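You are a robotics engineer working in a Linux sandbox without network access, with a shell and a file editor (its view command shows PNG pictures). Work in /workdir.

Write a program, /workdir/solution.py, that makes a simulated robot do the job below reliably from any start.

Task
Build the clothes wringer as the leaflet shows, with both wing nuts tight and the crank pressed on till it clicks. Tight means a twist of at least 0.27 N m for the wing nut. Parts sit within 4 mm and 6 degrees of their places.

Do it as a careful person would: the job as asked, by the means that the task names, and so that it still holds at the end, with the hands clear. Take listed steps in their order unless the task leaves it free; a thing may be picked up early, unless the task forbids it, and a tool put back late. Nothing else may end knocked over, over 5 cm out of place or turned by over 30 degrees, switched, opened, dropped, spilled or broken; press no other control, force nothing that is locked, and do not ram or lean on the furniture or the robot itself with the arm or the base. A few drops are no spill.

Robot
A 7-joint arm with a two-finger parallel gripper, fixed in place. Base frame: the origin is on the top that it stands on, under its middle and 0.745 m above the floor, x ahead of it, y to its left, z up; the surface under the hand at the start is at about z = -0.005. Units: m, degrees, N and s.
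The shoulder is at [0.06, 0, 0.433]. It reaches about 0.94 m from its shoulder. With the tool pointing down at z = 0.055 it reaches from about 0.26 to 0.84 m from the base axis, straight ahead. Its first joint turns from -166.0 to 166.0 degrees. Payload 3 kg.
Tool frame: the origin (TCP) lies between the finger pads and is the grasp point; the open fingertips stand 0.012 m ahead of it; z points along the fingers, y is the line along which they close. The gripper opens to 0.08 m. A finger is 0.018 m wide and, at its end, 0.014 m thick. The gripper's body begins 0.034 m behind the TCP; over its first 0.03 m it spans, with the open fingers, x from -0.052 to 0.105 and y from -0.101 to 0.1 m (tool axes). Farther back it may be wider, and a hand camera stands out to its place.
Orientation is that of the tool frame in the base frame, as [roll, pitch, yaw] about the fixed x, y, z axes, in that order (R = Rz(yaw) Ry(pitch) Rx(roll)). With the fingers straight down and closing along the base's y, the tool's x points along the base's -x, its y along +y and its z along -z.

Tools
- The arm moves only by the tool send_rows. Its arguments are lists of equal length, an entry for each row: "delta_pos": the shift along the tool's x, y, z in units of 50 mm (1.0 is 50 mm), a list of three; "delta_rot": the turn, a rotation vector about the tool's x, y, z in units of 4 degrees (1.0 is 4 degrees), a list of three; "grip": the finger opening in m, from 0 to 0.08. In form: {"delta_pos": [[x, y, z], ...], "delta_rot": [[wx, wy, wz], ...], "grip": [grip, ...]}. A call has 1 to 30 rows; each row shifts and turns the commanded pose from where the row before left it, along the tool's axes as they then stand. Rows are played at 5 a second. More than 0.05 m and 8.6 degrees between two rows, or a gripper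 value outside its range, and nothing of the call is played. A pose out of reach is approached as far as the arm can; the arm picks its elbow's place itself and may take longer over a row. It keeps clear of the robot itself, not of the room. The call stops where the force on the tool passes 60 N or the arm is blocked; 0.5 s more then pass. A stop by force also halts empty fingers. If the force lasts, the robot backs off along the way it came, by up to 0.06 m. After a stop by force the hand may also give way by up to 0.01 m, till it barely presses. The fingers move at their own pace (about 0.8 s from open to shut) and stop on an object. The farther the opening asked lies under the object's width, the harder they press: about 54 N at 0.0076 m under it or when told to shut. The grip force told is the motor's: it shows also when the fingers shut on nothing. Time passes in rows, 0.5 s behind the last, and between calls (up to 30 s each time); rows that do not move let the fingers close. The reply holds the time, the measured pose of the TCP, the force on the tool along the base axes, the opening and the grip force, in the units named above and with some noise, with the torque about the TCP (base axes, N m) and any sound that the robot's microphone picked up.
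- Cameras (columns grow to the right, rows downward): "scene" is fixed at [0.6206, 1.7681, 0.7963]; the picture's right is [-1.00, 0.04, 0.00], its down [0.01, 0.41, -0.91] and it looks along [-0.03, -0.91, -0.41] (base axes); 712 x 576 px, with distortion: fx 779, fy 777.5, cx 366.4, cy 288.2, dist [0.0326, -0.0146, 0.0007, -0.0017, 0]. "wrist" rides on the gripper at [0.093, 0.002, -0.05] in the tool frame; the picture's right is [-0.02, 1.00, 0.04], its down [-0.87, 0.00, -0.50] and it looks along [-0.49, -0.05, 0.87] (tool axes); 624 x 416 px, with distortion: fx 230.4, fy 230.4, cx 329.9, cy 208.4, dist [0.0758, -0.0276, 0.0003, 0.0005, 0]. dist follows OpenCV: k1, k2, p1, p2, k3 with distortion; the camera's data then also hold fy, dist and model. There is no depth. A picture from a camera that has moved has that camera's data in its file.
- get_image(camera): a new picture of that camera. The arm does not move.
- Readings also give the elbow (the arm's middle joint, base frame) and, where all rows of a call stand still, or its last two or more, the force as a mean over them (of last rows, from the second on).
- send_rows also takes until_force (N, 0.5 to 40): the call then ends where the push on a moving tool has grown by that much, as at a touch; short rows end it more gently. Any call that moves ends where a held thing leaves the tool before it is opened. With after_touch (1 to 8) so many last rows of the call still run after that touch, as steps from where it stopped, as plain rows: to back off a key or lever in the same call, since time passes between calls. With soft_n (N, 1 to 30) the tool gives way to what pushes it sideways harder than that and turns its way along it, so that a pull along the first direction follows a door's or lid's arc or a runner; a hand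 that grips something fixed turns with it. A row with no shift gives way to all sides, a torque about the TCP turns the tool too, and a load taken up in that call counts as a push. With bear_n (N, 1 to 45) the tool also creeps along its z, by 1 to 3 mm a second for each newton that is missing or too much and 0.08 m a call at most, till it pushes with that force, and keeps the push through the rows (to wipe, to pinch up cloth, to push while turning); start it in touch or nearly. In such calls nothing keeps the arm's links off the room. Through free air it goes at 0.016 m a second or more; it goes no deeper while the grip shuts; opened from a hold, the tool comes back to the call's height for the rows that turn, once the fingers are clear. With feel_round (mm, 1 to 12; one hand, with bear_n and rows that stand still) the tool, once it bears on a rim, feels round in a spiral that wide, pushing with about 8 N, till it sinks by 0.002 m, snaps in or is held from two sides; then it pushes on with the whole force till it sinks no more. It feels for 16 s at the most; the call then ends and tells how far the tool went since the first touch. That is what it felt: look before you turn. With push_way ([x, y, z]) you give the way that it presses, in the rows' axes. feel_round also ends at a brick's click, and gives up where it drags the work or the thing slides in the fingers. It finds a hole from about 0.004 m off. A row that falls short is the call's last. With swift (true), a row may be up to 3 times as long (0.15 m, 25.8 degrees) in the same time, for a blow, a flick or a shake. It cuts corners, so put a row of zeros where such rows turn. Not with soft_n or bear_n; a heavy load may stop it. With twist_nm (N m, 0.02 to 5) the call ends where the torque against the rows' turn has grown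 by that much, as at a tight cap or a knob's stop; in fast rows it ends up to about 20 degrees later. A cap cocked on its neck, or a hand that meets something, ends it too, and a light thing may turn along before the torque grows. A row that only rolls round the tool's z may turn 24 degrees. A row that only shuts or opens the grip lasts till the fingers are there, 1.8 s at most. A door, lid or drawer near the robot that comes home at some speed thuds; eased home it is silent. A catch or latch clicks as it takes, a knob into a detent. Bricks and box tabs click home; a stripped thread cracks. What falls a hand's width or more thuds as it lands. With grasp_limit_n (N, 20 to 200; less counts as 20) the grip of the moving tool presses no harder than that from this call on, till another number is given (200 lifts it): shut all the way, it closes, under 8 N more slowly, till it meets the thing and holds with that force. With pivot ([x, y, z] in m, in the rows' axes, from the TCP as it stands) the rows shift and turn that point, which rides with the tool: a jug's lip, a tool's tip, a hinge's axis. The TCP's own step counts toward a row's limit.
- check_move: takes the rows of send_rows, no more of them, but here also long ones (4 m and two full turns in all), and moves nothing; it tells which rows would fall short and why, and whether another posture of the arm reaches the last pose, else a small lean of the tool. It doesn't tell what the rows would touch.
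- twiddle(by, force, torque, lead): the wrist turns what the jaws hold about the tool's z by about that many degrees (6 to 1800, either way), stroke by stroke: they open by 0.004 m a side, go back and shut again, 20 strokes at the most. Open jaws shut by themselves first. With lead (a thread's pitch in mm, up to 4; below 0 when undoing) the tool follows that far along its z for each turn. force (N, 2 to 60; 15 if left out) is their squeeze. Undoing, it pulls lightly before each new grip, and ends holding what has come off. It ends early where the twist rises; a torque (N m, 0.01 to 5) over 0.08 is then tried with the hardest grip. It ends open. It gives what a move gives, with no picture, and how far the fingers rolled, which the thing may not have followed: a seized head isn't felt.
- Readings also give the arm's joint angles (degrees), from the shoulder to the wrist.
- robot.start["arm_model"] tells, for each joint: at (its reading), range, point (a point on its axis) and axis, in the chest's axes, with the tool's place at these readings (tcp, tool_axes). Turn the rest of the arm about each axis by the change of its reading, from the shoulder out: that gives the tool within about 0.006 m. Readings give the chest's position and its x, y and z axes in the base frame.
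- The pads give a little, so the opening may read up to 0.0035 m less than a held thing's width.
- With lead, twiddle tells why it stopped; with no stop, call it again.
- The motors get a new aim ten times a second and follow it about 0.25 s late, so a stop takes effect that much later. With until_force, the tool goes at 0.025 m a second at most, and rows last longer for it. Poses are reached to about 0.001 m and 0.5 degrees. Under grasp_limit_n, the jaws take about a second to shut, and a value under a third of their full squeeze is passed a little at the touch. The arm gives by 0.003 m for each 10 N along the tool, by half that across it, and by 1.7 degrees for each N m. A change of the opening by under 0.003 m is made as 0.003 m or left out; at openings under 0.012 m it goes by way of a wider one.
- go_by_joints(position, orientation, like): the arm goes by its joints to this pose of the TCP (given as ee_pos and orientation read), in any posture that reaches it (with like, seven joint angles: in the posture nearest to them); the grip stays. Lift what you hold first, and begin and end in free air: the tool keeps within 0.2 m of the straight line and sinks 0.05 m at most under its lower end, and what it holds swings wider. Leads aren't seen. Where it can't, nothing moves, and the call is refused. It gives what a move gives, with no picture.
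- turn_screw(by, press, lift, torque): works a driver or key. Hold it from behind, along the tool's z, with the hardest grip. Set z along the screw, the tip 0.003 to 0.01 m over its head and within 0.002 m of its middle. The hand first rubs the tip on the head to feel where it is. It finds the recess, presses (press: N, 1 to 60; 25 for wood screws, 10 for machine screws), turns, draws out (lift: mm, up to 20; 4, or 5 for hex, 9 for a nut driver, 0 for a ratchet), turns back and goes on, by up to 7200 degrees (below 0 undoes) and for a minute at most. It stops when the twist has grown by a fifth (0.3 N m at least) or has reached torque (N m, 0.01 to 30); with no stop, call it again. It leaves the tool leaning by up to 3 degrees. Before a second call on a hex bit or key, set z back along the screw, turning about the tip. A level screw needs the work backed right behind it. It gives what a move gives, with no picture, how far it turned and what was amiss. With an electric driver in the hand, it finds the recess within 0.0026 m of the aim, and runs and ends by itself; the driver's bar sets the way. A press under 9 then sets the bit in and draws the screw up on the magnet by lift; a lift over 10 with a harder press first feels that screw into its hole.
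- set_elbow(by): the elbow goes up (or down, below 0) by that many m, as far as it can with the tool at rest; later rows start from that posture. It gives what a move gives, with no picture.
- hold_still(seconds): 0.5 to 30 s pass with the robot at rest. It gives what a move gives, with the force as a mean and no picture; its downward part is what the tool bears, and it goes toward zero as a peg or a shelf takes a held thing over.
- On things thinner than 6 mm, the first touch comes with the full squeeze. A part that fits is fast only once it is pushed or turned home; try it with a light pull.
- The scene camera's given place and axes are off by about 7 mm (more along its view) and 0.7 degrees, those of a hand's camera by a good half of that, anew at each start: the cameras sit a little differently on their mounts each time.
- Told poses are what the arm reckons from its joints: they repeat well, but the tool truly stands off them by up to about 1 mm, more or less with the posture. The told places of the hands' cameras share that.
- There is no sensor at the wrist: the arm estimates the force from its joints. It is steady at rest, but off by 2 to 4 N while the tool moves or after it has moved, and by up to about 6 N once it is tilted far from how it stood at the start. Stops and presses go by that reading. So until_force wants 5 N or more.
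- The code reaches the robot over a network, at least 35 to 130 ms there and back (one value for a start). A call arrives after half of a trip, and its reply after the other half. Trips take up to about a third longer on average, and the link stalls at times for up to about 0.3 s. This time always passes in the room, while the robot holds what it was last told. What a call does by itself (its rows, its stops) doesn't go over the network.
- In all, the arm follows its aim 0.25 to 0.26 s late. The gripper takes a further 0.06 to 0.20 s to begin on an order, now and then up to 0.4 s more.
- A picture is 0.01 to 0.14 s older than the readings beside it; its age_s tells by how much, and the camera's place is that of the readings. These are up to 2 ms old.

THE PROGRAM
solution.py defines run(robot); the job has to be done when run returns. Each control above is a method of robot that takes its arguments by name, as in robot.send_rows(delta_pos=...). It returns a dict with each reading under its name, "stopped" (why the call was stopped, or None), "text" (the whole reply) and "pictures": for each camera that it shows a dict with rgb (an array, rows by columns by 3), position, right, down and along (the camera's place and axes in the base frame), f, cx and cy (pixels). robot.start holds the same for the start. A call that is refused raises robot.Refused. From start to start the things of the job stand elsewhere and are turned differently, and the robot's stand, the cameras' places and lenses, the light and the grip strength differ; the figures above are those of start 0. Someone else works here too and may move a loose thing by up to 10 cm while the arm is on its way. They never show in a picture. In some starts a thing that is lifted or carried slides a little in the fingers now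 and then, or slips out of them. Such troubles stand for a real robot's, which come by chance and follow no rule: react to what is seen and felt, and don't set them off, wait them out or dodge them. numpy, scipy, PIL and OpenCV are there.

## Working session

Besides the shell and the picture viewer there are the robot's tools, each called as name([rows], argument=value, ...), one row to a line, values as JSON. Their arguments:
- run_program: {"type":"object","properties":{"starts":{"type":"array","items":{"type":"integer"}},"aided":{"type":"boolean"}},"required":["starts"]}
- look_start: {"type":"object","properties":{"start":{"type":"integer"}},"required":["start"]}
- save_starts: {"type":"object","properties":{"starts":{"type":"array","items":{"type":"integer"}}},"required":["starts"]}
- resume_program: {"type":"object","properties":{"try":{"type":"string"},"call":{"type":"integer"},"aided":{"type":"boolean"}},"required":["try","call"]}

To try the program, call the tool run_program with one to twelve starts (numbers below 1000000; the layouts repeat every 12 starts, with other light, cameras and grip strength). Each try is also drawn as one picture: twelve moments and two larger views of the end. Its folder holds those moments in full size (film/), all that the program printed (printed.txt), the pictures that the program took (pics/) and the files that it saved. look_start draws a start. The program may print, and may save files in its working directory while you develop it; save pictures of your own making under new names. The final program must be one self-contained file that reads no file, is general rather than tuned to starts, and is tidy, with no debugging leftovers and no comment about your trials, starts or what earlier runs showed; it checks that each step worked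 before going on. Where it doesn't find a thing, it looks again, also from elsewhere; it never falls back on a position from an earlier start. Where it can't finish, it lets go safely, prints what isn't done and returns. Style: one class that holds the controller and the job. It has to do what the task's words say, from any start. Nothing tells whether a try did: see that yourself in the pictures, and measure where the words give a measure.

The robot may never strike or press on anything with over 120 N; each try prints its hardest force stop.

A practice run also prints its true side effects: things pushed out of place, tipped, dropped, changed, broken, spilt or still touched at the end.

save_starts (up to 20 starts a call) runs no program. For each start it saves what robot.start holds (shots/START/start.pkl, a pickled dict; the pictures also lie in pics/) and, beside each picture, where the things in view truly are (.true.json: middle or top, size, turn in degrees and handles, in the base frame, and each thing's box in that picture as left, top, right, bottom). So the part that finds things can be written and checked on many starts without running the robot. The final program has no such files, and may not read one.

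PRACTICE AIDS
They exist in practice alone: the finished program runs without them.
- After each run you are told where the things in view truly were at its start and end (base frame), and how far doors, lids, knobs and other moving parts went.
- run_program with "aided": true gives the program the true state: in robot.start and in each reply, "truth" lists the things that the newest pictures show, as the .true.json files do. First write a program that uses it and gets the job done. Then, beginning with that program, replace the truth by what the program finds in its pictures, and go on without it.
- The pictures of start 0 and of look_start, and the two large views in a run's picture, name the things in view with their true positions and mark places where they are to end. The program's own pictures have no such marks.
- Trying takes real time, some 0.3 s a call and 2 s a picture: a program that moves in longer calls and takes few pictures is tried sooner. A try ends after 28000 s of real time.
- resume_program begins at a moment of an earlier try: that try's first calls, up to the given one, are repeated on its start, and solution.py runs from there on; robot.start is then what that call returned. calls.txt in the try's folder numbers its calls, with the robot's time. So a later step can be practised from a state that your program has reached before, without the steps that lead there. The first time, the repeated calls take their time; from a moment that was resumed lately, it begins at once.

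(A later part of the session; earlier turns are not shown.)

```bash
cd /workdir && cat src/g_plan.py dev/devlib.py dev/run_main.py dev/run_drop.py
```

```text
    # ------------------------------------------------------------ planning

    def hand(self, T, opening):
        """The palm and both fingers as (solid, pose) pairs."""
        out = shift(EY * opening / 2)
        return [(self.palm, T), (self.finger, T @ out), (self.finger, T @ np.diag([-1, -1, 1, 1]) @ out)]

    def obstacles(self, but=None):
        return self.fixed + self.scenery(but)[1:]

    def strain(self, T):
        """How awkward tool poses are for the arm; infinite where they can't be taken."""
        arm, lean = self.posture(T), np.degrees(np.arccos(np.clip(-T[..., 2, 2], -1, 1)))
        cost = (lean / 60 + 3 * above(np.abs(arm.roll), 130, 180) ** 2 + 6 * above(arm.bend, 25, -25) ** 2
                + 2 * arm.aside ** 2 + 2 * above(arm.spare, 0.04, 0.005) ** 2 + 3 * above(arm.spare, 0.39, 0.425))
        return np.where((lean < 72) & (arm.spare > 0.005) & (arm.spare < 0.425) & (arm.bend > -25), cost, np.inf)

    def crowding(self, T, opening, things):
        """How tight the hand stands among things; infinite where it touches them."""
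        arm, cost = self.posture(T), 0.0
        wrist = (self.wrist, shift(arm.wrist) @ swing(EZ, arm.axis))
        if any(gap(wrist, thing, FREE_AIR) < FREE_AIR for thing in things):
            return np.inf
        for piece, least, ample in zip(self.hand(T, opening), (2.5, 0.4, 0.4), (10, 4, 4)):
            for thing in things:
                room = gap(piece, thing, ample * MM) / MM
                if room < least:
                    return np.inf
                on_floor = piece[0] is self.finger and (thing is self.table or thing is self.board)
                cost += (0.1 if on_floor else 1.2) * ((ample - room) / (ample - least)) ** 2
        return cost

    def room(self, T):
        """How far the hand and what it holds keep from everything at tool pose T, up to the width of free air."""
        moving = self.hand(T, max(self.grip, self.opening))
        moving += [(self.held.kind.solid, T @ self.hold)] if self.held else []
        return min(gap(piece, thing, FREE_AIR) for thing in self.obstacles(self.held) + [self.keep_out] for piece in moving)

    def way_out(self, T):
        """The nearest pose in free air that the tool reaches from T in a straight line, or None."""
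        least = min(self.room(T) - 0.5 * MM, 2 * MM)
        ahead, front = self.frame[:3, 0], -self.frame[:3, 1]
        for way in (unit(backward(T) + outward(T)), backward(T), -T[:3, 2], unit(front + EZ / 3), unit(ahead + EZ / 3),
                    unit(EZ / 3 - front)):
            for length in np.arange(0, 0.17, 0.005):
                room = self.room(P := shift(way * length) @ T)
                if room < least:
                    break
                if room >= FREE_AIR and all(self.room(raised(P, up)) > 6 * MM for up in np.arange(0.015, 0.21 - P[2, 3], 0.015)):
                    return P
        return None

    def route(self, start, end):
        """Poses that lead from one pose in free air to another: up as far as needed, across, and down."""
        ends = [[T] + [raised(T, height - T[2, 3]) for height in HEIGHTS if height > T[2, 3] + 0.01] for T in (start, end)]
        lowest = self.floors[1] + min(0.1, norm((end - start)[:2, 3]))
        ways = sorted(([a, b] for a in ends[0] for b in ends[1] if min(a[2, 3], b[2, 3]) > lowest),
                      key=lambda way: way[0][2, 3] + way[1][2, 3])
        for by_front in (False, True):
            for way in ways:
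                if by_front:
                    heading = np.mean([self.lean_and_heading(T)[1] for T in way])
                    front = shift(np.r_[self.spot(170, -140, 0)[:2, 3], max(T[2, 3] for T in way)])
                    way.insert(1, front @ turn(EZ, heading) @ turn(EY, 180))
                poses = [T for a, b in zip(way, way[1:]) for T in self.between(a, b, 0.02, 10)]
                arm = self.posture(np.array(poses))
                if arm.spare.min() > 0.002 and arm.bend.min() > min(0, arm.bend[0] - 5, arm.bend[-1] - 5) and all(
                        self.room(T) > FREE_AIR - MM for first in (2, 0, 3, 1) for T in poses[first::4]):
                    return way
        return None

    def travel(self, goal):
        """Goes to a tool pose, over and around things and feeling its way in; tells whether the tool arrived."""
        start, end = self.way_out(self.aim), self.way_out(goal)
        if start is None:
            log("NO WAY OUT")  # DEV
            self.feel(raised(self.tool, max(0, self.frame[2, 3] + 0.25 - self.tool[2, 3])), 10)
            start = self.aim
        way = None if end is None else self.route(start, end)
        log("travel", apply(inverse(self.frame), goal[:3, 3]) / MM, way and [int(T[2, 3] / MM) for T in way], end is None)  # DEV
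        if way is None:
            return False
        way = [start] + way + [end]
        way = [b for a, b in zip([self.aim] + way, way) if not np.allclose(a, b)] or [end]
        return self.move(*way, rest=1) and (np.allclose(end, goal) or self.feel(goal, 10) < 3 * MM)

    def seat_goals(self, seat):
        """Where a part may be let go for a seat: in it, or a little above, from where it slides home."""
        return [Record(T=about(raised(T, drop * MM)[:3, 3], turn(self.frame[:3, 0], tilt)) @ raised(T, drop * MM),
                       seat=seat, drop=drop * MM, tilt=tilt, cost=drop / 6 + tilt / 8)
                for T in lookalikes(seat.kind, seat.T) for drop in seat.drops for tilt in seat.tilts]

    def berths(self, part, things):
        """Poses in which a part can rest on free places of the board."""
        kind, s = part.kind, part.kind.solid
        points = np.array([self.spot(x, y, BOARD_TOP)[:3, 3] for x in range(-340, 380, 20) for y in range(-180, 60, 20)])
        room = np.min([distance(other, apply(inverse(P), points + EZ * 5 * MM)) for other, P in things[2:]], axis=0)
        beside = distance(self.stand[0], apply(inverse(self.frame), points))
        costs = (4 * above(room, 0.08, 0) ** 2 + 2 * above(beside, 0.13, 0.05) + np.linalg.norm(points - part.T[:3, 3], axis=1)
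                 + 6 * np.abs(np.linalg.norm(points, axis=1) - 0.6))
        chosen, found = [], []
        for k in np.argsort(costs):
            if len(chosen) < 3 + 3 * kind.large and all(norm(points[k] - points[other]) > 0.07 for other in chosen):
                chosen.append(k)
                found += [(costs[k] + 3 * (down[2] > -0.9), T) for down, period in kind.rests for heading in range(0, period, 30)
                          if all(gap((s, T := shift(points[k]) @ turn(EZ, heading) @ resting(s, down)), thing, 0.01) >= 0.01
                                 for thing in things[2:])]
        if kind.name == "shelf":
            found += [(0.0, T) for T in (self.spot(*SHELF_REST) @ at_mm(x, 0, 0) for x in (0, 20, -20))
                      if all(gap((s, T), thing, 0.005) >= 0.005 for thing in things[4:])]
        return found

    def berth_goals(self, kind, T, cost):
        """Where a part may be let go to rest at T: there, or tipped so little that it settles there."""
        s, goals = kind.solid, []
        if kind.large:
            tilts, axes = (62,) * (len(kind.rests) > 1), [EX]
        else:
            tilts, axes = (8,) if s.half[2] > 0.02 else (9, 18), [EY] if kind.tube else [EY, EX]
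        for P in lookalikes(kind, T):
            goals += [Record(T=raised(P, drop), rest=T, seat=None, drop=drop, cost=cost + drop / MM) for drop in (0, 3 * MM)]
            for tipped in [P @ turn(axis, side * tilt) for tilt in tilts for axis in axes for side in SIDES if T[2, 2] > 0.99]:
                corner = s.corners[apply(tipped, s.corners)[:, 2].argmin()]
                goals.append(Record(T=shift(apply(P, corner) - apply(tipped, corner)) @ tipped, rest=T, seat=None, drop=0.0,
                                    cost=cost + min(turn_between(P, tipped) / 8, 3)))
        return goals

    def appraise(self, grasp, option, things):
        """What the tightness of taking or letting go a part by a grasp adds to the cost; notes the best opening."""
        T = option.T @ (grasp.H if hasattr(option, "seat") else grasp.G)
        shut = self.crowding(T, grasp.width, things)
        shut += (0, 5, np.inf)[min(2, sum(norm((T - P)[:3, 3]) < 0.01 and turn_between(T, P) < 18 for P in self.shunned))]
        if shut == np.inf or hasattr(option, "seat"):
            return shut if shut == np.inf else (shut + self.crowding(T, grasp.width + LET_GO, things)) / 2
        cost, option.opening = min((extra + self.crowding(T, grasp.width + more, things), grasp.width + more)
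                                   for more, extra in ((12 * MM, 0), (6 * MM, 0.5)))
        return shut + cost

    def plan(self, part, goals, things, berths=()):
        """The first move on the cheapest way to bring a part to one of the goals, if need be by way of berths.

        Places and grasps are the nodes of a graph; its edges are checked for room only once they lie on the best path.
        """
        kind = part.kind
        grasps = [Record(G=inverse(self.hold), H=inverse(self.hold), width=self.opening, cost=0, fits=True)] if self.held else kind.grasps
        takes = [[Record(T=P, cost=5) for P in lookalikes(kind, T)] for T in [part.T] + [T for _, T in berths]] + [[]]
        puts = [[]] + [self.berth_goals(kind, T, cost) for cost, T in berths] + [goals]
        end, edges = len(puts) - 1, {}
        for place in range(end + 1):
            for options, way in ((takes[place], 1), (puts[place], -1)):
                holds = np.array([grasp.G if way > 0 else grasp.H for grasp in grasps])
                tools = np.array([option.T for option in options]).reshape(-1, 1, 4, 4) @ holds
                lowest = (tools[..., 2, :3] @ self.palm.corners.T).min(-1) + tools[..., 2, 3]
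                costs = np.where(lowest > self.floors[int(0 < place < end)] + 2 * MM, self.strain(tools), np.inf)
                for k, g in np.argwhere((costs < np.inf) & [grasp.fits or not (place == end and goals[0].seat) for grasp in grasps]):
                    cost = costs[k, g] + options[k].cost + (grasps[g].cost if way > 0 else 0.1)
                    edges.setdefault((place, end + 1 + g)[::way], []).append([cost, False, options[k]])
        if self.held:
            edges[0, end + 1] = [[1, True, Record(T=None, opening=None)]]
        weights = np.zeros((end + 1 + len(grasps),) * 2)
        for edge, options in edges.items():
            options.sort(key=lambda option: option[0])
            weights[edge] = options[0][0]
        weights = csr_matrix(weights)
        while True:
            costs, before = dijkstra(weights, indices=0, return_predecessors=True)
            if costs[end] == np.inf:
                return None
            nodes = [end]
            while nodes[0]:
                nodes.insert(0, before[nodes[0]])
            path = list(zip(nodes, nodes[1:]))
            edge = next((edge for edge in path[:1] + path[:0:-1] if not edges[edge][0][1]), None)
            if edge is None:
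                take, put = (edges[edge][0][2] for edge in path[:2])
                return Record(part=part, cost=costs[end], grasp=grasps[nodes[1] - end - 1], T=take.T,
                              opening=take.opening, goal=put, moves=len(path) // 2)
            cost, _, option = edges[edge][0]
            option = Record(**vars(option))
            edges[edge][0] = [cost + self.appraise(grasps[max(edge) - end - 1], option, things), True, option]
            edges[edge].sort(key=lambda option: option[0])
            weights[edge] = edges[edge][0][0]

    def plan_step(self, seat):
        """The best next move for a seat, with any of the loose parts of its kind that have been seen."""
        goals, plans = self.seat_goals(seat), []
        for roundabout in (False, True):
            for part in self.loose(seat.kind):
                things = self.obstacles(part)
                plans.append(self.plan(part, goals, things, self.berths(part, things) if roundabout else ()))
            best = min(filter(None, plans), key=lambda plan: plan.cost, default=None)
            if best and best.cost < 20:
                break
        return best

    def plan_aside(self, part):
        """The best move that brings a part to a free place."""
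        things = self.obstacles(part)
        goals = [goal for cost, T in self.berths(part, things) for goal in self.berth_goals(part.kind, T, cost)]
        if part is self.held and part.kind.large:
            goals.append(Record(T=part.T, rest=part.T, seat=None, drop=0.0, cost=0.0))
        return self.plan(part, goals, things) if goals else None

    def plan_pinch(self, part):
        """A move that gets a small part out of a spot where none of its grasps has room."""
        if part.kind.large:
            return None
        s, things, best = part.kind.solid, self.obstacles(part), None
        places = np.unique([apply(T, s.middle)[:2].round(4) for _, T in self.berths(part, things)], axis=0)
        lowest = np.r_[apply(part.T, s.middle)[:2], apply(part.T, s.corners)[:, 2].min()]
        rests = [shift(np.r_[place, self.floors[1]]) @ turn(EZ, a) @ shift(-lowest) @ part.T
                 for place in places for a in range(0, 360, 45)]
        for grasp in pinches(s, part.T):
            take, cost = Record(T=part.T), grasp.cost + self.strain(part.T @ grasp.G)
            bound = best.cost if best else np.inf
            if cost < bound and (cost := cost + self.appraise(grasp, take, things)) < bound:
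                goals = (Record(T=T, rest=T, seat=None, drop=0.0) for T in sorted(rests, key=lambda T: self.strain(T @ grasp.G)))
                goal = next((goal for goal in goals if self.appraise(grasp, goal, things) < 3), None)
                if goal:
                    best = Record(part=part, cost=cost, grasp=grasp, T=part.T, opening=take.opening, goal=goal, moves=1)
        return best

    def plan_clearing(self, part):
        """A move that takes away a loose neighbour of a part, the nearest that can be taken."""
        near = [(gap((part.kind.solid, part.T), (other.kind.solid, other.T), 0.05), k) for k, other in enumerate(self.parts)
                if other is not part and not other.seat and other.T is not None]
        return next(filter(None, (self.plan_aside(self.parts[k]) for room, k in sorted(near) if room < 0.05)), None)

    def within_reach(self, part, things):
        """Whether any grasp of a part has room among the things."""
        return any(self.strain(T @ grasp.G) < 6 and self.appraise(grasp, Record(T=T), things) < np.inf
                   for T in lookalikes(part.kind, part.T) for grasp in part.kind.grasps)

    def plan_next(self, seat):
        """The next move toward filling a seat, or None."""
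        others = (way(part) for way in (self.plan_aside, self.plan_pinch, self.plan_clearing) for part in self.loose(seat.kind))
        return self.plan_step(seat) or next(filter(None, others), None)

    def seats(self):
        """The leaflet's steps: each part's place, how far above it the part meets its guides, and how to let go."""
        def seat(name, T, entry, drops=(0,), tilts=(0,)):
            return Record(kind=self.kinds[name], T=T, entry=entry * self.scale * MM, drops=drops, tilts=tilts,
                          done=False, missed=False)

        axle, along = SILL_TOP + 12.6 + SHAFT_RADIUS, turn(EY, 90)
        block, washer = SILL_TOP + 61.6, POST_TOP + BAR_THICK
        ends, studs = [(s * POST_X, 0) for s in SIDES], [(s * POST_X, -s * STUD_Y) for s in SIDES]
        return ([seat("pan", self.spot(0, 0, 10.2), 5.5)]
                + [seat("fork", self.spot(*xy, SILL_TOP), POST_TOP - SILL_TOP, range(0, 40, 3)) for xy in ends]
                + [seat("drive roller", self.spot(0, 0, axle) @ along, block - axle + SHAFT_RADIUS),
                   seat("top roller", self.spot(0, 0, axle + 2 * ROLLER_RADIUS) @ along, 10)]
                + [seat("block", self.spot(*xy, block), POST_TOP - block, range(0, 30, 2)) for xy in ends]
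                + [seat("spring", self.spot(*xy, block + 14.3), 9.5, (0, 1.5, 3)) for xy in ends]
                + [seat("bar", self.spot(0, 0, POST_TOP), STUD_TOP - POST_TOP)]
                + [seat("washer", self.spot(*xy, washer), STUD_TOP - washer, (1, 3, 5, 7)) for xy in studs]
                + [seat("nut", self.spot(*xy, STUD_TOP - 7.2), 7.2) for xy in studs]
                + [seat("shelf", self.spot(0, PIN_Y, PIN_FOOT), PIN_TOP - PIN_FOOT, (21,), range(14, 30, 2))]
                + [seat("guide", self.spot(s * PIN_X, PIN_Y, PIN_FOOT + 8.4), PIN_TOP - PIN_FOOT - 8.4, (0, 2, 4, 6))
                   for s in SIDES]
                + [seat("crank", self.spot(DRIVE_END - 17, 0, axle) @ along, 19)])


import pickle, time, os, json, traceback, glob
np.set_printoptions(precision=1, suppress=True, linewidth=250)
_T0 = time.time()
_N = [0]
_LAST = [10**9, 0]
_TILES = []
_B = [None]
_INJECT = [0]
_RNG = [None]
_NM = {'drip pan': 'pan', 'top bar': 'bar', 'feed shelf': 'shelf', 'bearing fork': 'fork', 'pressure block': 'block', 'cloth guide': 'guide', 'coil spring': 'spring', 'steel washer': 'washer', 'wringer crank': 'crank'}
def log(*a):
    with open('log.txt', 'a') as f: print(*[round(float(x), 4) if isinstance(x, (float, np.floating)) else x for x in a], file=f)
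def keep_shot(picture, b):
    os.makedirs('shots', exist_ok=True); _N[0] += 1
    p = dict(picture); p['rgb'] = cv2.imencode('.png', p['rgb'])[1]
    pickle.dump(dict(pic=p, tool=b.tool, opening=b.opening, q=b.joints, lens=b.lens, mount=b.mount, frame=b.frame, site=b.site, scale=b.scale, truth=b.robot.truth,
                     parts=[(q.kind.name, q.T, bool(q.seat)) for q in b.parts], held=b.held and b.held.kind.name, hold=b.hold), open(f'shots/{_N[0]:03d}.pkl', 'wb'))
    log('  shot', _N[0], 'call', b.robot.calls, 'real', round(time.time() - _T0), 'cpu', round(time.process_time()), 'sim', b.reply['time'])
    return _N[0]
def true_error(b, kind, T):
    """estimate minus truth, frame axes"""
    c = apply(T, kind.solid.middle)
    found = [(norm(c - t['centre']), t) for t in b.robot.truth or [] if _NM.get(t['name'], t['name']) == kind.name]
    if not found: return ''
    t = min(found, key=lambda f: f[0])[1]
    return f"TRUE{(c - t['centre']) @ b.frame[:3, :3] / MM} tilt {t.get('tilt')}"
def describe(b, q):
    def d(T): return f"l{angle(T[:3, 2], -EZ):.0f} h{(b.lean_and_heading(T)[1] - np.degrees(np.arctan2(b.frame[1, 0], b.frame[0, 0]))) % 360:.0f}"
    return f"moves {q.moves} cost {q.cost:.1f} at {apply(inverse(b.frame), q.T[:3, 3]) / MM} up {q.T[2, :3]} {d(q.T @ q.grasp.G)} > {d(q.goal.T @ q.grasp.H)} drop {q.goal.drop / MM:.0f} w{q.grasp.width / MM:.0f} G{q.grasp.G[:3, 3] / MM} {'' if q.grasp.firm else 'PINCH'}"
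def show(b, views, kind, T, size=240):
    for v in views:
        c = apply(T, kind.solid.middle); uv = project(v, c); r = min(230, (kind.solid.radius * 1.1 + .014) * v.f / max(.02, (c - v.T[:3, 3]) @ v.T[:3, 2])); z = size / (2 * r)
        uv = np.clip(uv, 0, [624, 416]); M = np.array([[-z, 0, size / 2 + uv[0] * z], [0, -z, size / 2 + uv[1] * z]])
        im = (255 * (cv2.warpAffine(v.rgb, M, (size, size), flags=cv2.INTER_CUBIC) / 255.) ** .8).astype(np.uint8)
        for p in outline(kind.solid, T, v, [b.stand])[1] @ M[:, :2].T + M[:, 2]: cv2.circle(im, tuple((p * 16).astype(int)), 8, (255, 0, 255), -1, cv2.LINE_AA, 4)
        cv2.putText(im, f'{v.id}', (2, 12), 0, .45, (255, 255, 0), 1); os.makedirs('tiles', exist_ok=True); _TILES.append(0)
        cv2.imwrite(f'tiles/{len(_TILES):03d}_{v.id:03d}.png', im[..., ::-1])
WringerBuilder.where = lambda self: (apply(inverse(self.frame), self.tool[:3, 3]) / MM).round(1) if getattr(self, 'frame', None) is not None else self.tool[:3, 3]
class Counted:
    def __init__(self, robot): self.inner, self.calls, self.truth, self.start, self.Refused = robot, 0, None, robot.start, robot.Refused
    def __getattr__(self, name):
        def call(**k):
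            if self.calls - _LAST[0] > _LAST[1]: _LAST[0] = 10**9; raise RuntimeError('step cap')
            b = _B[0]; drop = False
            if _INJECT[0] and name == 'send_rows' and b and b.held and set(k) == {'delta_pos', 'delta_rot', 'grip'} and np.abs(k['delta_pos']).max() > 0.3:
                if not hasattr(b.held, 'fate'): b.held.fate = _RNG[0].uniform(0.04, 0.4) if _RNG[0].random() < _INJECT[0] else 1e9
                way = np.cumsum(np.linalg.norm(k['delta_pos'], axis=1) * 0.05)
                if way[-1] > b.held.fate:
                    n = int(np.argmax(way > b.held.fate)) + 1; drop = True; b.held.fate = 1e9
                    k = {a: list(v[:n]) for a, v in k.items()}; k['grip'][-1] = min(0.08, b.opening + 0.012)
                else: b.held.fate -= way[-1]
            self.calls += 1; r = getattr(self.inner, name)(**k)
            if drop:
                self.calls += 1; r = dict(self.inner.send_rows(delta_pos=[[0, 0, 0]] * 4, delta_rot=[[0, 0, 0]] * 4, grip=k['grip'][-1:] * 2 + [0, 0])); r['stopped'] = 'left the tool'
                log('INJECT', (apply(inverse(b.frame), r['ee_pos']) / MM).astype(int).tolist())
            if r.get('truth'): self.truth = r['truth']['things'] if isinstance(r['truth'], dict) else r['truth']
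            extra = [l for l in r['text'].split('\n') if 'sound' in l.lower() or 'hear' in l.lower()]
            if extra: log('SOUND', self.calls, extra)
            return r
        return call
def checkpoint(b, label):
    _B[0] = b; _RNG[0] = _RNG[0] or np.random.default_rng(int(abs(b.site[0, 3]) * 1e6))
    os.makedirs('states', exist_ok=True); r, b.robot = b.robot, None; _LAST[:] = r.calls, 330 if label in (12, 13) else 220
    keep = {k: b.__dict__.pop(k) for k in ('survey',) if k in b.__dict__}
    pickle.dump((b.__dict__, r.calls, label), open(f'states/{r.calls:04d}.pkl', 'wb')); b.robot = r; b.__dict__.update(keep)
    log('== CHECK', label, 'call', r.calls, 'real', round(time.time() - _T0), 'cpu', round(time.process_time()), 'sim', b.reply['time'])
def restore(robot):
    """The builder, fresh or as it was at the resumed moment."""
    robot = Counted(robot)
    if robot.start.get('time', 1) == 0: return WringerBuilder(robot), None
    state, robot.calls, label = pickle.load(open(open('/workdir/dev/resume.txt').read().strip(), 'rb'))
    b = WringerBuilder.__new__(WringerBuilder); b.__dict__.update(state); b.robot = robot; F = b.frame; b.set_scene(b.site); b.frame = F; b.fixed[2] = b.stand = (b.stand[0], F)
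    for p in b.parts + b.steps: p.kind = b.kinds[p.kind.name]
    log('resumed', label, robot.calls, robot.start.get('ee_pos'), b.tool[:3, 3].tolist())
    return b, label
def run(robot):
    b, label = restore(robot)
    try:
        if label is None:
            b.survey()
            log('missing', [p.kind.name for p in b.parts if p.T is None])
        for n, seat in enumerate(b.steps):
            if not seat.done:
                checkpoint(b, n)
                seat.done = b.fit(seat)
                if not seat.done: print('FAILED', n, seat.kind.name); break
        checkpoint(b, 18)
        b.withdraw()
    except Exception:
        log(traceback.format_exc()); print(traceback.format_exc()[-500:])
_INJECT[0] = 0.3
def run(robot):
    b, label = restore(robot)
    try:
        if label is None:
            b.survey()
            log('missing', [p.kind.name for p in b.parts if p.T is None])
        for n, seat in enumerate(b.steps):
            if not seat.done:
                checkpoint(b, n)
                seat.done = b.fit(seat)
                if not seat.done: print('FAILED', n, seat.kind.name); break
        checkpoint(b, 18)
        b.withdraw()
    except Exception:
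        log(traceback.format_exc()); print(traceback.format_exc()[-500:])
```

```bash
cd /workdir && cat dev/ed.py dev/L.py | head -120; cat dev/t_sv.py dev/t_hold.py; cat dev/ov.sh
```

```text
def sub(p,a,b,new):
    p='/workdir/'+p; s=open(p).read(); i=s.index(a); j=s.index(b,i) if b else len(s); open(p,'w').write(s[:i]+new+s[j:])
def rep(p,*pairs):
    p='/workdir/'+p; s=open(p).read()
    for a,b in zip(pairs[::2],pairs[1::2]):
        assert a in s,(p,a); s=s.replace(a,b)
    open(p,'w').write(s)
import sys,pickle,glob,json,time,os
sys.path.insert(0,'/workdir/dev')
from mont import mont, Image
for _f in sorted(glob.glob('/workdir/src/*.py')): exec(compile(open(_f).read(),_f,'exec')) if not os.path.basename(_f)[0] in 'efghijk' else None
exec(compile(''.join(open(_f).read() for _f in sorted(glob.glob('/workdir/src/[e-k]_*.py'))),'cls','exec'))
np.set_printoptions(precision=2,suppress=True,linewidth=220)
def log(*a): print(*a)
def shot(run,n):
    d=pickle.load(open(f'/workdir/runs/{run}/shots/{n:03d}.pkl','rb')); p=d['pic']; p['rgb']=cv2.imdecode(p['rgb'],1)
    v=make_view(p); v.tool=v.told@inverse(d['mount']); v.T=v.told@d['lens']; v.opening=d['opening']; v.mount=d['mount']; v.id=n; v.q=d['q']; v.lens=d['lens']
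    return v
def shots(run): return [shot(run,i+1) for i in range(len(glob.glob(f'/workdir/runs/{run}/shots/*.pkl')))]
def truth(k):
    return json.load(open(glob.glob(f'/workdir/shots/{k}/pics/*scene.true.json')[0]))
def overlay(v,items,zoom=1,centre=None,rad=None,size=300,colour=(255,0,255),gamma=.8,occl=True):
    if centre is None:
        h,w=v.rgb.shape[:2]; M=np.array([[-zoom,0,(w-1)*zoom],[0,-zoom,(h-1)*zoom]],float); sz=(int(w*zoom),int(h*zoom))
    else:
        uv=project(v,centre); r=rad*v.f/max(.02,(centre-v.T[:3,3])@v.T[:3,2]); z=size/(2*r); M=np.array([[-z,0,size/2+uv[0]*z],[0,-z,size/2+uv[1]*z]]); sz=(size,size)
    im=cv2.warpAffine(v.rgb,M,sz,flags=cv2.INTER_CUBIC); im=(255*(im/255.)**gamma).astype(np.uint8)
    for i,(s,T) in enumerate(items):
        _,px,n=outline(s,T,v,[o for j,o in enumerate(items) if j!=i] if occl else ())
        for p,q in zip(px@M[:,:2].T+M[:,2],n):
            t=np.array([-q[1],q[0]])*1.0; cv2.line(im,tuple(((p-t)*16).astype(int)),tuple(((p+t)*16).astype(int)),colour,1,cv2.LINE_AA,4)
    return Image.fromarray(im)
def load7(k):
    V=shots(f'007_start{k}'); F,sc,lens=pickle.load(open('/workdir/dev/cal007.pkl','rb'))[k]
    for v in V: v.T=v.told@lens; v.lens=lens
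    return V,F,sc
K7=[0,1,3,4,5,6,7,8,9,10,11]

def ortho(V,F,z,x0=-560,x1=560,y0=-300,y1=260,res=1.25,ticks=True):
    X,Y=np.meshgrid(np.arange(x0,x1,res),np.arange(y1,y0,-res)); P=apply(F,np.stack([X,Y,np.full_like(X,z)],-1)*MM); A=[]
    for v in V:
        px=project(v,P); a=sample(v.rgb,px).astype(np.float32); d=P-v.T[:3,3]; a[~in_sight(v,px)|(np.linalg.norm(d,axis=-1)>-2*d[...,2])]=np.nan; A.append(a)
    A=np.sort(np.array(A),0); n=(~np.isnan(A)).sum(0); im=np.nan_to_num(np.take_along_axis(A,(np.maximum(n-1,0)//2)[None],0)[0]).astype(np.uint8).copy()
    if ticks:
      for x in range(-500,600,100):
        for y in range(-300,500,100): cv2.drawMarker(im,(int((x-x0)/res),int((y1-y)/res)),(255,0,0),0,6)
    return Image.fromarray(im)
def fitdims(build,P,free,inst,sigmas=(3,2,1.5,1,.7,.6,.6),posew=.3,step=2):
    for sg in sigmas:
        pc,ho=build(Record(**P)); c0=np.vstack(pc+[h for h,_ in ho]); D=[]
        for k in free:
            a,b=build(Record(**{**P,k:P[k]+.01})); D.append((np.vstack(a+[h for h,_ in b])-c0)/.01*MM)
        n=len(free)+6*len(inst); Js=[];Pl=[];Tr=[]
        for i,o in enumerate(inst):
            s=o.s=solid(pc,ho,step=step,scale=o.scale); f,g,sh=s.src; o.mid=apply(o.T,s.middle)
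            for v in o.views:
                seen=outline(s,o.T,v,getattr(o,'others',()))
                if not len(seen[0]): continue
                idx=v.index[v.kept]; e=edge_terms(v,*seen,sg); J=np.zeros((len(idx),n))
                for k,d in enumerate(D): J[:,k]=(((d[f]*(1-sh)+d[g]*sh)[idx]@o.T[:3,:3].T*o.scale)*e.gain).sum(1)
                b=len(free)+6*i; J[:,b:b+3]=e.gain*MM; J[:,b+3:b+6]=np.cross(e.points-o.mid,e.gain)*.01
                Js.append(J);Pl.append(e.place);Tr.append(e.trust)
        J=np.vstack(Js);Pl=np.vstack(Pl);Tr=np.vstack(Tr);x=np.zeros(n)
        reg=np.ones(n)*posew; reg[:len(free)]=max(1,20*(sg-1)**2)
        for it in range(6):
            w,r=match_steps(Pl,Tr,J@x,sg); x=np.linalg.solve((J.T*w)@J+np.diag(reg),J.T@(w*r))
        for k,name in enumerate(free): P[name]=P[name]+float(x[k])
        for i,o in enumerate(inst):
            b=len(free)+6*i; o.T=shift(x[b:b+3]*MM)@about(o.mid,pose(rotation(x[b+3:b+6]*.01),0))@o.T
    print('w',w.mean().round(3),'rms',np.sqrt((w*(r-J@x)**2).sum()/w.sum()).round(3),{k:round(P[k],2) for k in free})
    for o in inst: o.s=solid(*build(Record(**P)),step=step,scale=o.scale)
    return P

NM={'drip pan':'pan','top bar':'bar','feed shelf':'shelf','bearing fork':'fork','pressure block':'block','cloth guide':'guide'}
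def nm(t): return NM.get(t['name'],t['name'].split()[-1] if 'roller' not in t['name'] else t['name'])
def builder7(k):
    V,F,sc=load7(k); b=WringerBuilder(Record(start=pickle.load(open(f'/workdir/runs/007_start{k}/info.pkl','rb'))['start'])); b.scale,b.lens=sc,V[0].lens; b.set_scene(F); b.steps=b.seats()
    for v in V: b.balance(v)
    return b,V
def why(b,T,opening,things):
    a=b.posture(T); r=[]
    if not np.isfinite(b.strain(T)): r.append(f'arm(b{a.bend:.0f},s{a.spare/MM:.0f})')
    names=['table','board','frame','rests','robot','back']+[next(p.kind.name for p in b.parts if p.T is t[1]) for t in things[6:]]
    for n,piece,least in zip('PFF',b.hand(T,opening),(2.5,.4,.4)):
        for m,t in zip(names,things):
            g=gap(piece,t,.005)/MM
            if g<least: r.append(f'{n}:{m}{g:.1f}')
    return ','.join(r[:3]) or 'OK'
def whypick(b,p,most=10):
    R=[]
    for g in p.kind.grasps:
        for T in lookalikes(p.kind,p.T):
            H=T@g.G; l=angle(H[:3,2],-EZ)
            if l<60 and (abs(H[2,1])<.3 or p.kind.name in('bar','block','crank')): R.append(f'w{g.width/MM:.0f}l{l*np.sign(H[2,0]):.0f} '+why(b,H,g.width+.006,b.obstacles(p)))
    print(p.kind.name,apply(inverse(b.frame),p.T[:3,3])/MM,'down',-p.T[2,:3],' | '.join(sorted(R,key=len)[:most]))
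def state(run,call=None):
    f=f'/workdir/runs/{run}/states/{call:04d}.pkl' if call else sorted(glob.glob(f'/workdir/runs/{run}/states/*.pkl'))[-1]
    b=WringerBuilder.__new__(WringerBuilder); b.__dict__.update(pickle.load(open(f,'rb'))[0]); F=b.frame; b.set_scene(b.site); b.frame=F; b.fixed[2]=b.stand=(b.stand[0],F)
    for p in b.parts+b.steps: p.kind=b.kinds[p.kind.name]
    return b
def meta(run,n): return pickle.load(open(f'/workdir/runs/{run}/shots/{n:03d}.pkl','rb'))
def at_shot(run,n,b=None):
    b=b or state(run); d=meta(run,n); b.frame=d['frame']; b.fixed[2]=b.stand=(b.stand[0],b.frame); b.tool=b.aim=d['tool']; b.opening=b.grip=d['opening']; b.hold=d['hold']; b.held=None; b.mirages=[]; b.shunned=[]
    for p,(nme,T,st) in zip(b.parts,d['parts']): p.T=T; p.seat=st or None; p.near=None
    if d['held']: b.held=b.parts[d['heldi']] if 'heldi' in d else [p for p in b.parts if p.kind.name==d['held'] and not p.seat][0]
    return b
def views(b,run,ids):
    V=[shot(run,i) for i in ids]
    for v in V: v.T=v.told@b.lens; b.balance(v)
    return V
def first(run): return state(run,int(sorted(os.listdir(f'/workdir/runs/{run}/states'))[0][:4]))
def nsurvey(run): return open(f'/workdir/runs/{run}/log.txt').read().split('== CHECK')[0].count('  shot')
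exec('def describe'+open('/workdir/dev/devlib.py').read().split('def describe')[1].split('def show')[0])
from L import *
import L
for run in sys.argv[1:]:
    b=first(run); old=[(p.kind.name,p.T) for p in b.parts]; b.mirages=[]; b.rounds=0
    V=views(b,run,range(1,nsurvey(run)+1))
    for p in b.parts: p.T=None
    t=time.time(); ms=[]
    for kind in b.kinds.values():
        b.search(kind,V); ms.append(kind.name[:3]+':'+'/'.join(f'{f[0]:.2f}'[1:] for f in b.found[:kind.count+1]))
    tr=truth(int(run.split('start')[1])%12)
    out=[]
    for p in b.parts:
        if p.T is None: out.append('MISSING '+p.kind.name); continue
        c=apply(p.T,p.kind.solid.middle)
        d=min([norm((c-np.array(x['centre']))[:2]) for x in (tr['things'] if isinstance(tr,dict) else tr) if nm(x)==p.kind.name] or [0])
        d2=min([norm(c-apply(T,p.kind.solid.middle)) for n,T in old if n==p.kind.name and T is not None] or [1])
        if d2>.003: out.append(f'{p.kind.name} true{d/MM:.0f} old{d2/MM:.0f}')
    print(run,round(time.time()-t),out,' '.join(ms),flush=True)
from L import *
import L, collections
L.show=lambda *a:0; L.true_error=lambda *a:''; LOG=[]; L.log=lambda *a:LOG.append(a)
N=collections.Counter(); VIS=collections.defaultdict(list)
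for run in sorted(os.path.basename(d) for p in sys.argv[1:] for d in glob.glob(f'/workdir/runs/{p}')):
    b=state(run); last=None; out=[]
    for n in range(1,len(glob.glob(f'/workdir/runs/{run}/shots/*'))+1):
        d=meta(run,n)
        if d['held'] and not last:
            prev=meta(run,n-1); at_shot(run,n,b); b.held=min([p for p in b.parts if p.kind.name==d['held'] and p.T is not None and not p.seat],key=lambda p:norm((p.T-prev['tool'])[:2,3]))
            v=views(b,run,[n])[0]; b.picture=lambda:v; s=b.held.kind.solid; c=apply(v.tool@b.hold,s.middle); LOG.clear()
            VIS[d['held']].append(unblocked(Record(T=v.T),apply(v.tool@b.hold,s.points),b.scenery(b.held)).mean())
            ok=b.check_hold(); c2=apply(v.tool@b.hold,s.middle)
            t=[np.array(t['centre']) for t in d['truth'] or [] if nm(t)==d['held'] and norm(t['centre']-c)<.03]; e=[norm(t[0]-x)/MM if t else -1 for x in (c,c2)]
            if not ok or e[0]>2.5: out.append(f"{d['held'][:5]}#{n} s{LOG[0][2]:.0f} p{LOG[0][4][1]:.0f} {'/'.join(str(int(100*x)) for x in LOG[0][5])} e{e[0]:.1f}>{e[1]:.1f}")
        last=d['held']
    print(run[1:].replace('_start',':'),' | '.join(out),flush=True)
print({k:np.percentile(v,[0,25,50]).round(2).tolist() for k,v in VIS.items() if min(v)<.95})
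#!/bin/bash
# ov.sh RUNNUMBER : one line of events per start
for d in $(ls -d /workdir/runs/$1_start* | sort -V); do echo -n "${d##*_start}: "; grep -E "CHECK|LOST|ASKEW|SHORT|INJECT|SLID|DROP|FAILED|MOVED|NOT SEATED|REPLAN|NO PLAN|NO WAY|missing \['|EXAMINE|TIGHT F|PINCH|Error|crack|Refused" $d/log.txt | sed 's/== CHECK \([0-9]*\) call \([0-9]*\) real \([0-9]*\).*/[\1@\2]/; s/^plan \([a-z]*\).*PINCH/pinch-\1/; s/ASKEW \([a-z]*\).*/ASKEW-\1/; s/SHORT.*/SHORT/; s/DROPPED \([a-z]*\).*/DROP-\1/; s/REPLAN \(.\)[a-z]* \(.\)[a-z]* \(.\).*/R\1\2\3/; s/TAKE FAILED/TF/' | tr '\n' ' ' | python -c "
import sys,re
t=sys.stdin.read()
print(re.sub(r'\[\d+@\d+\] (?=\[\d)','',t)[:${2:-700}])"; done
```

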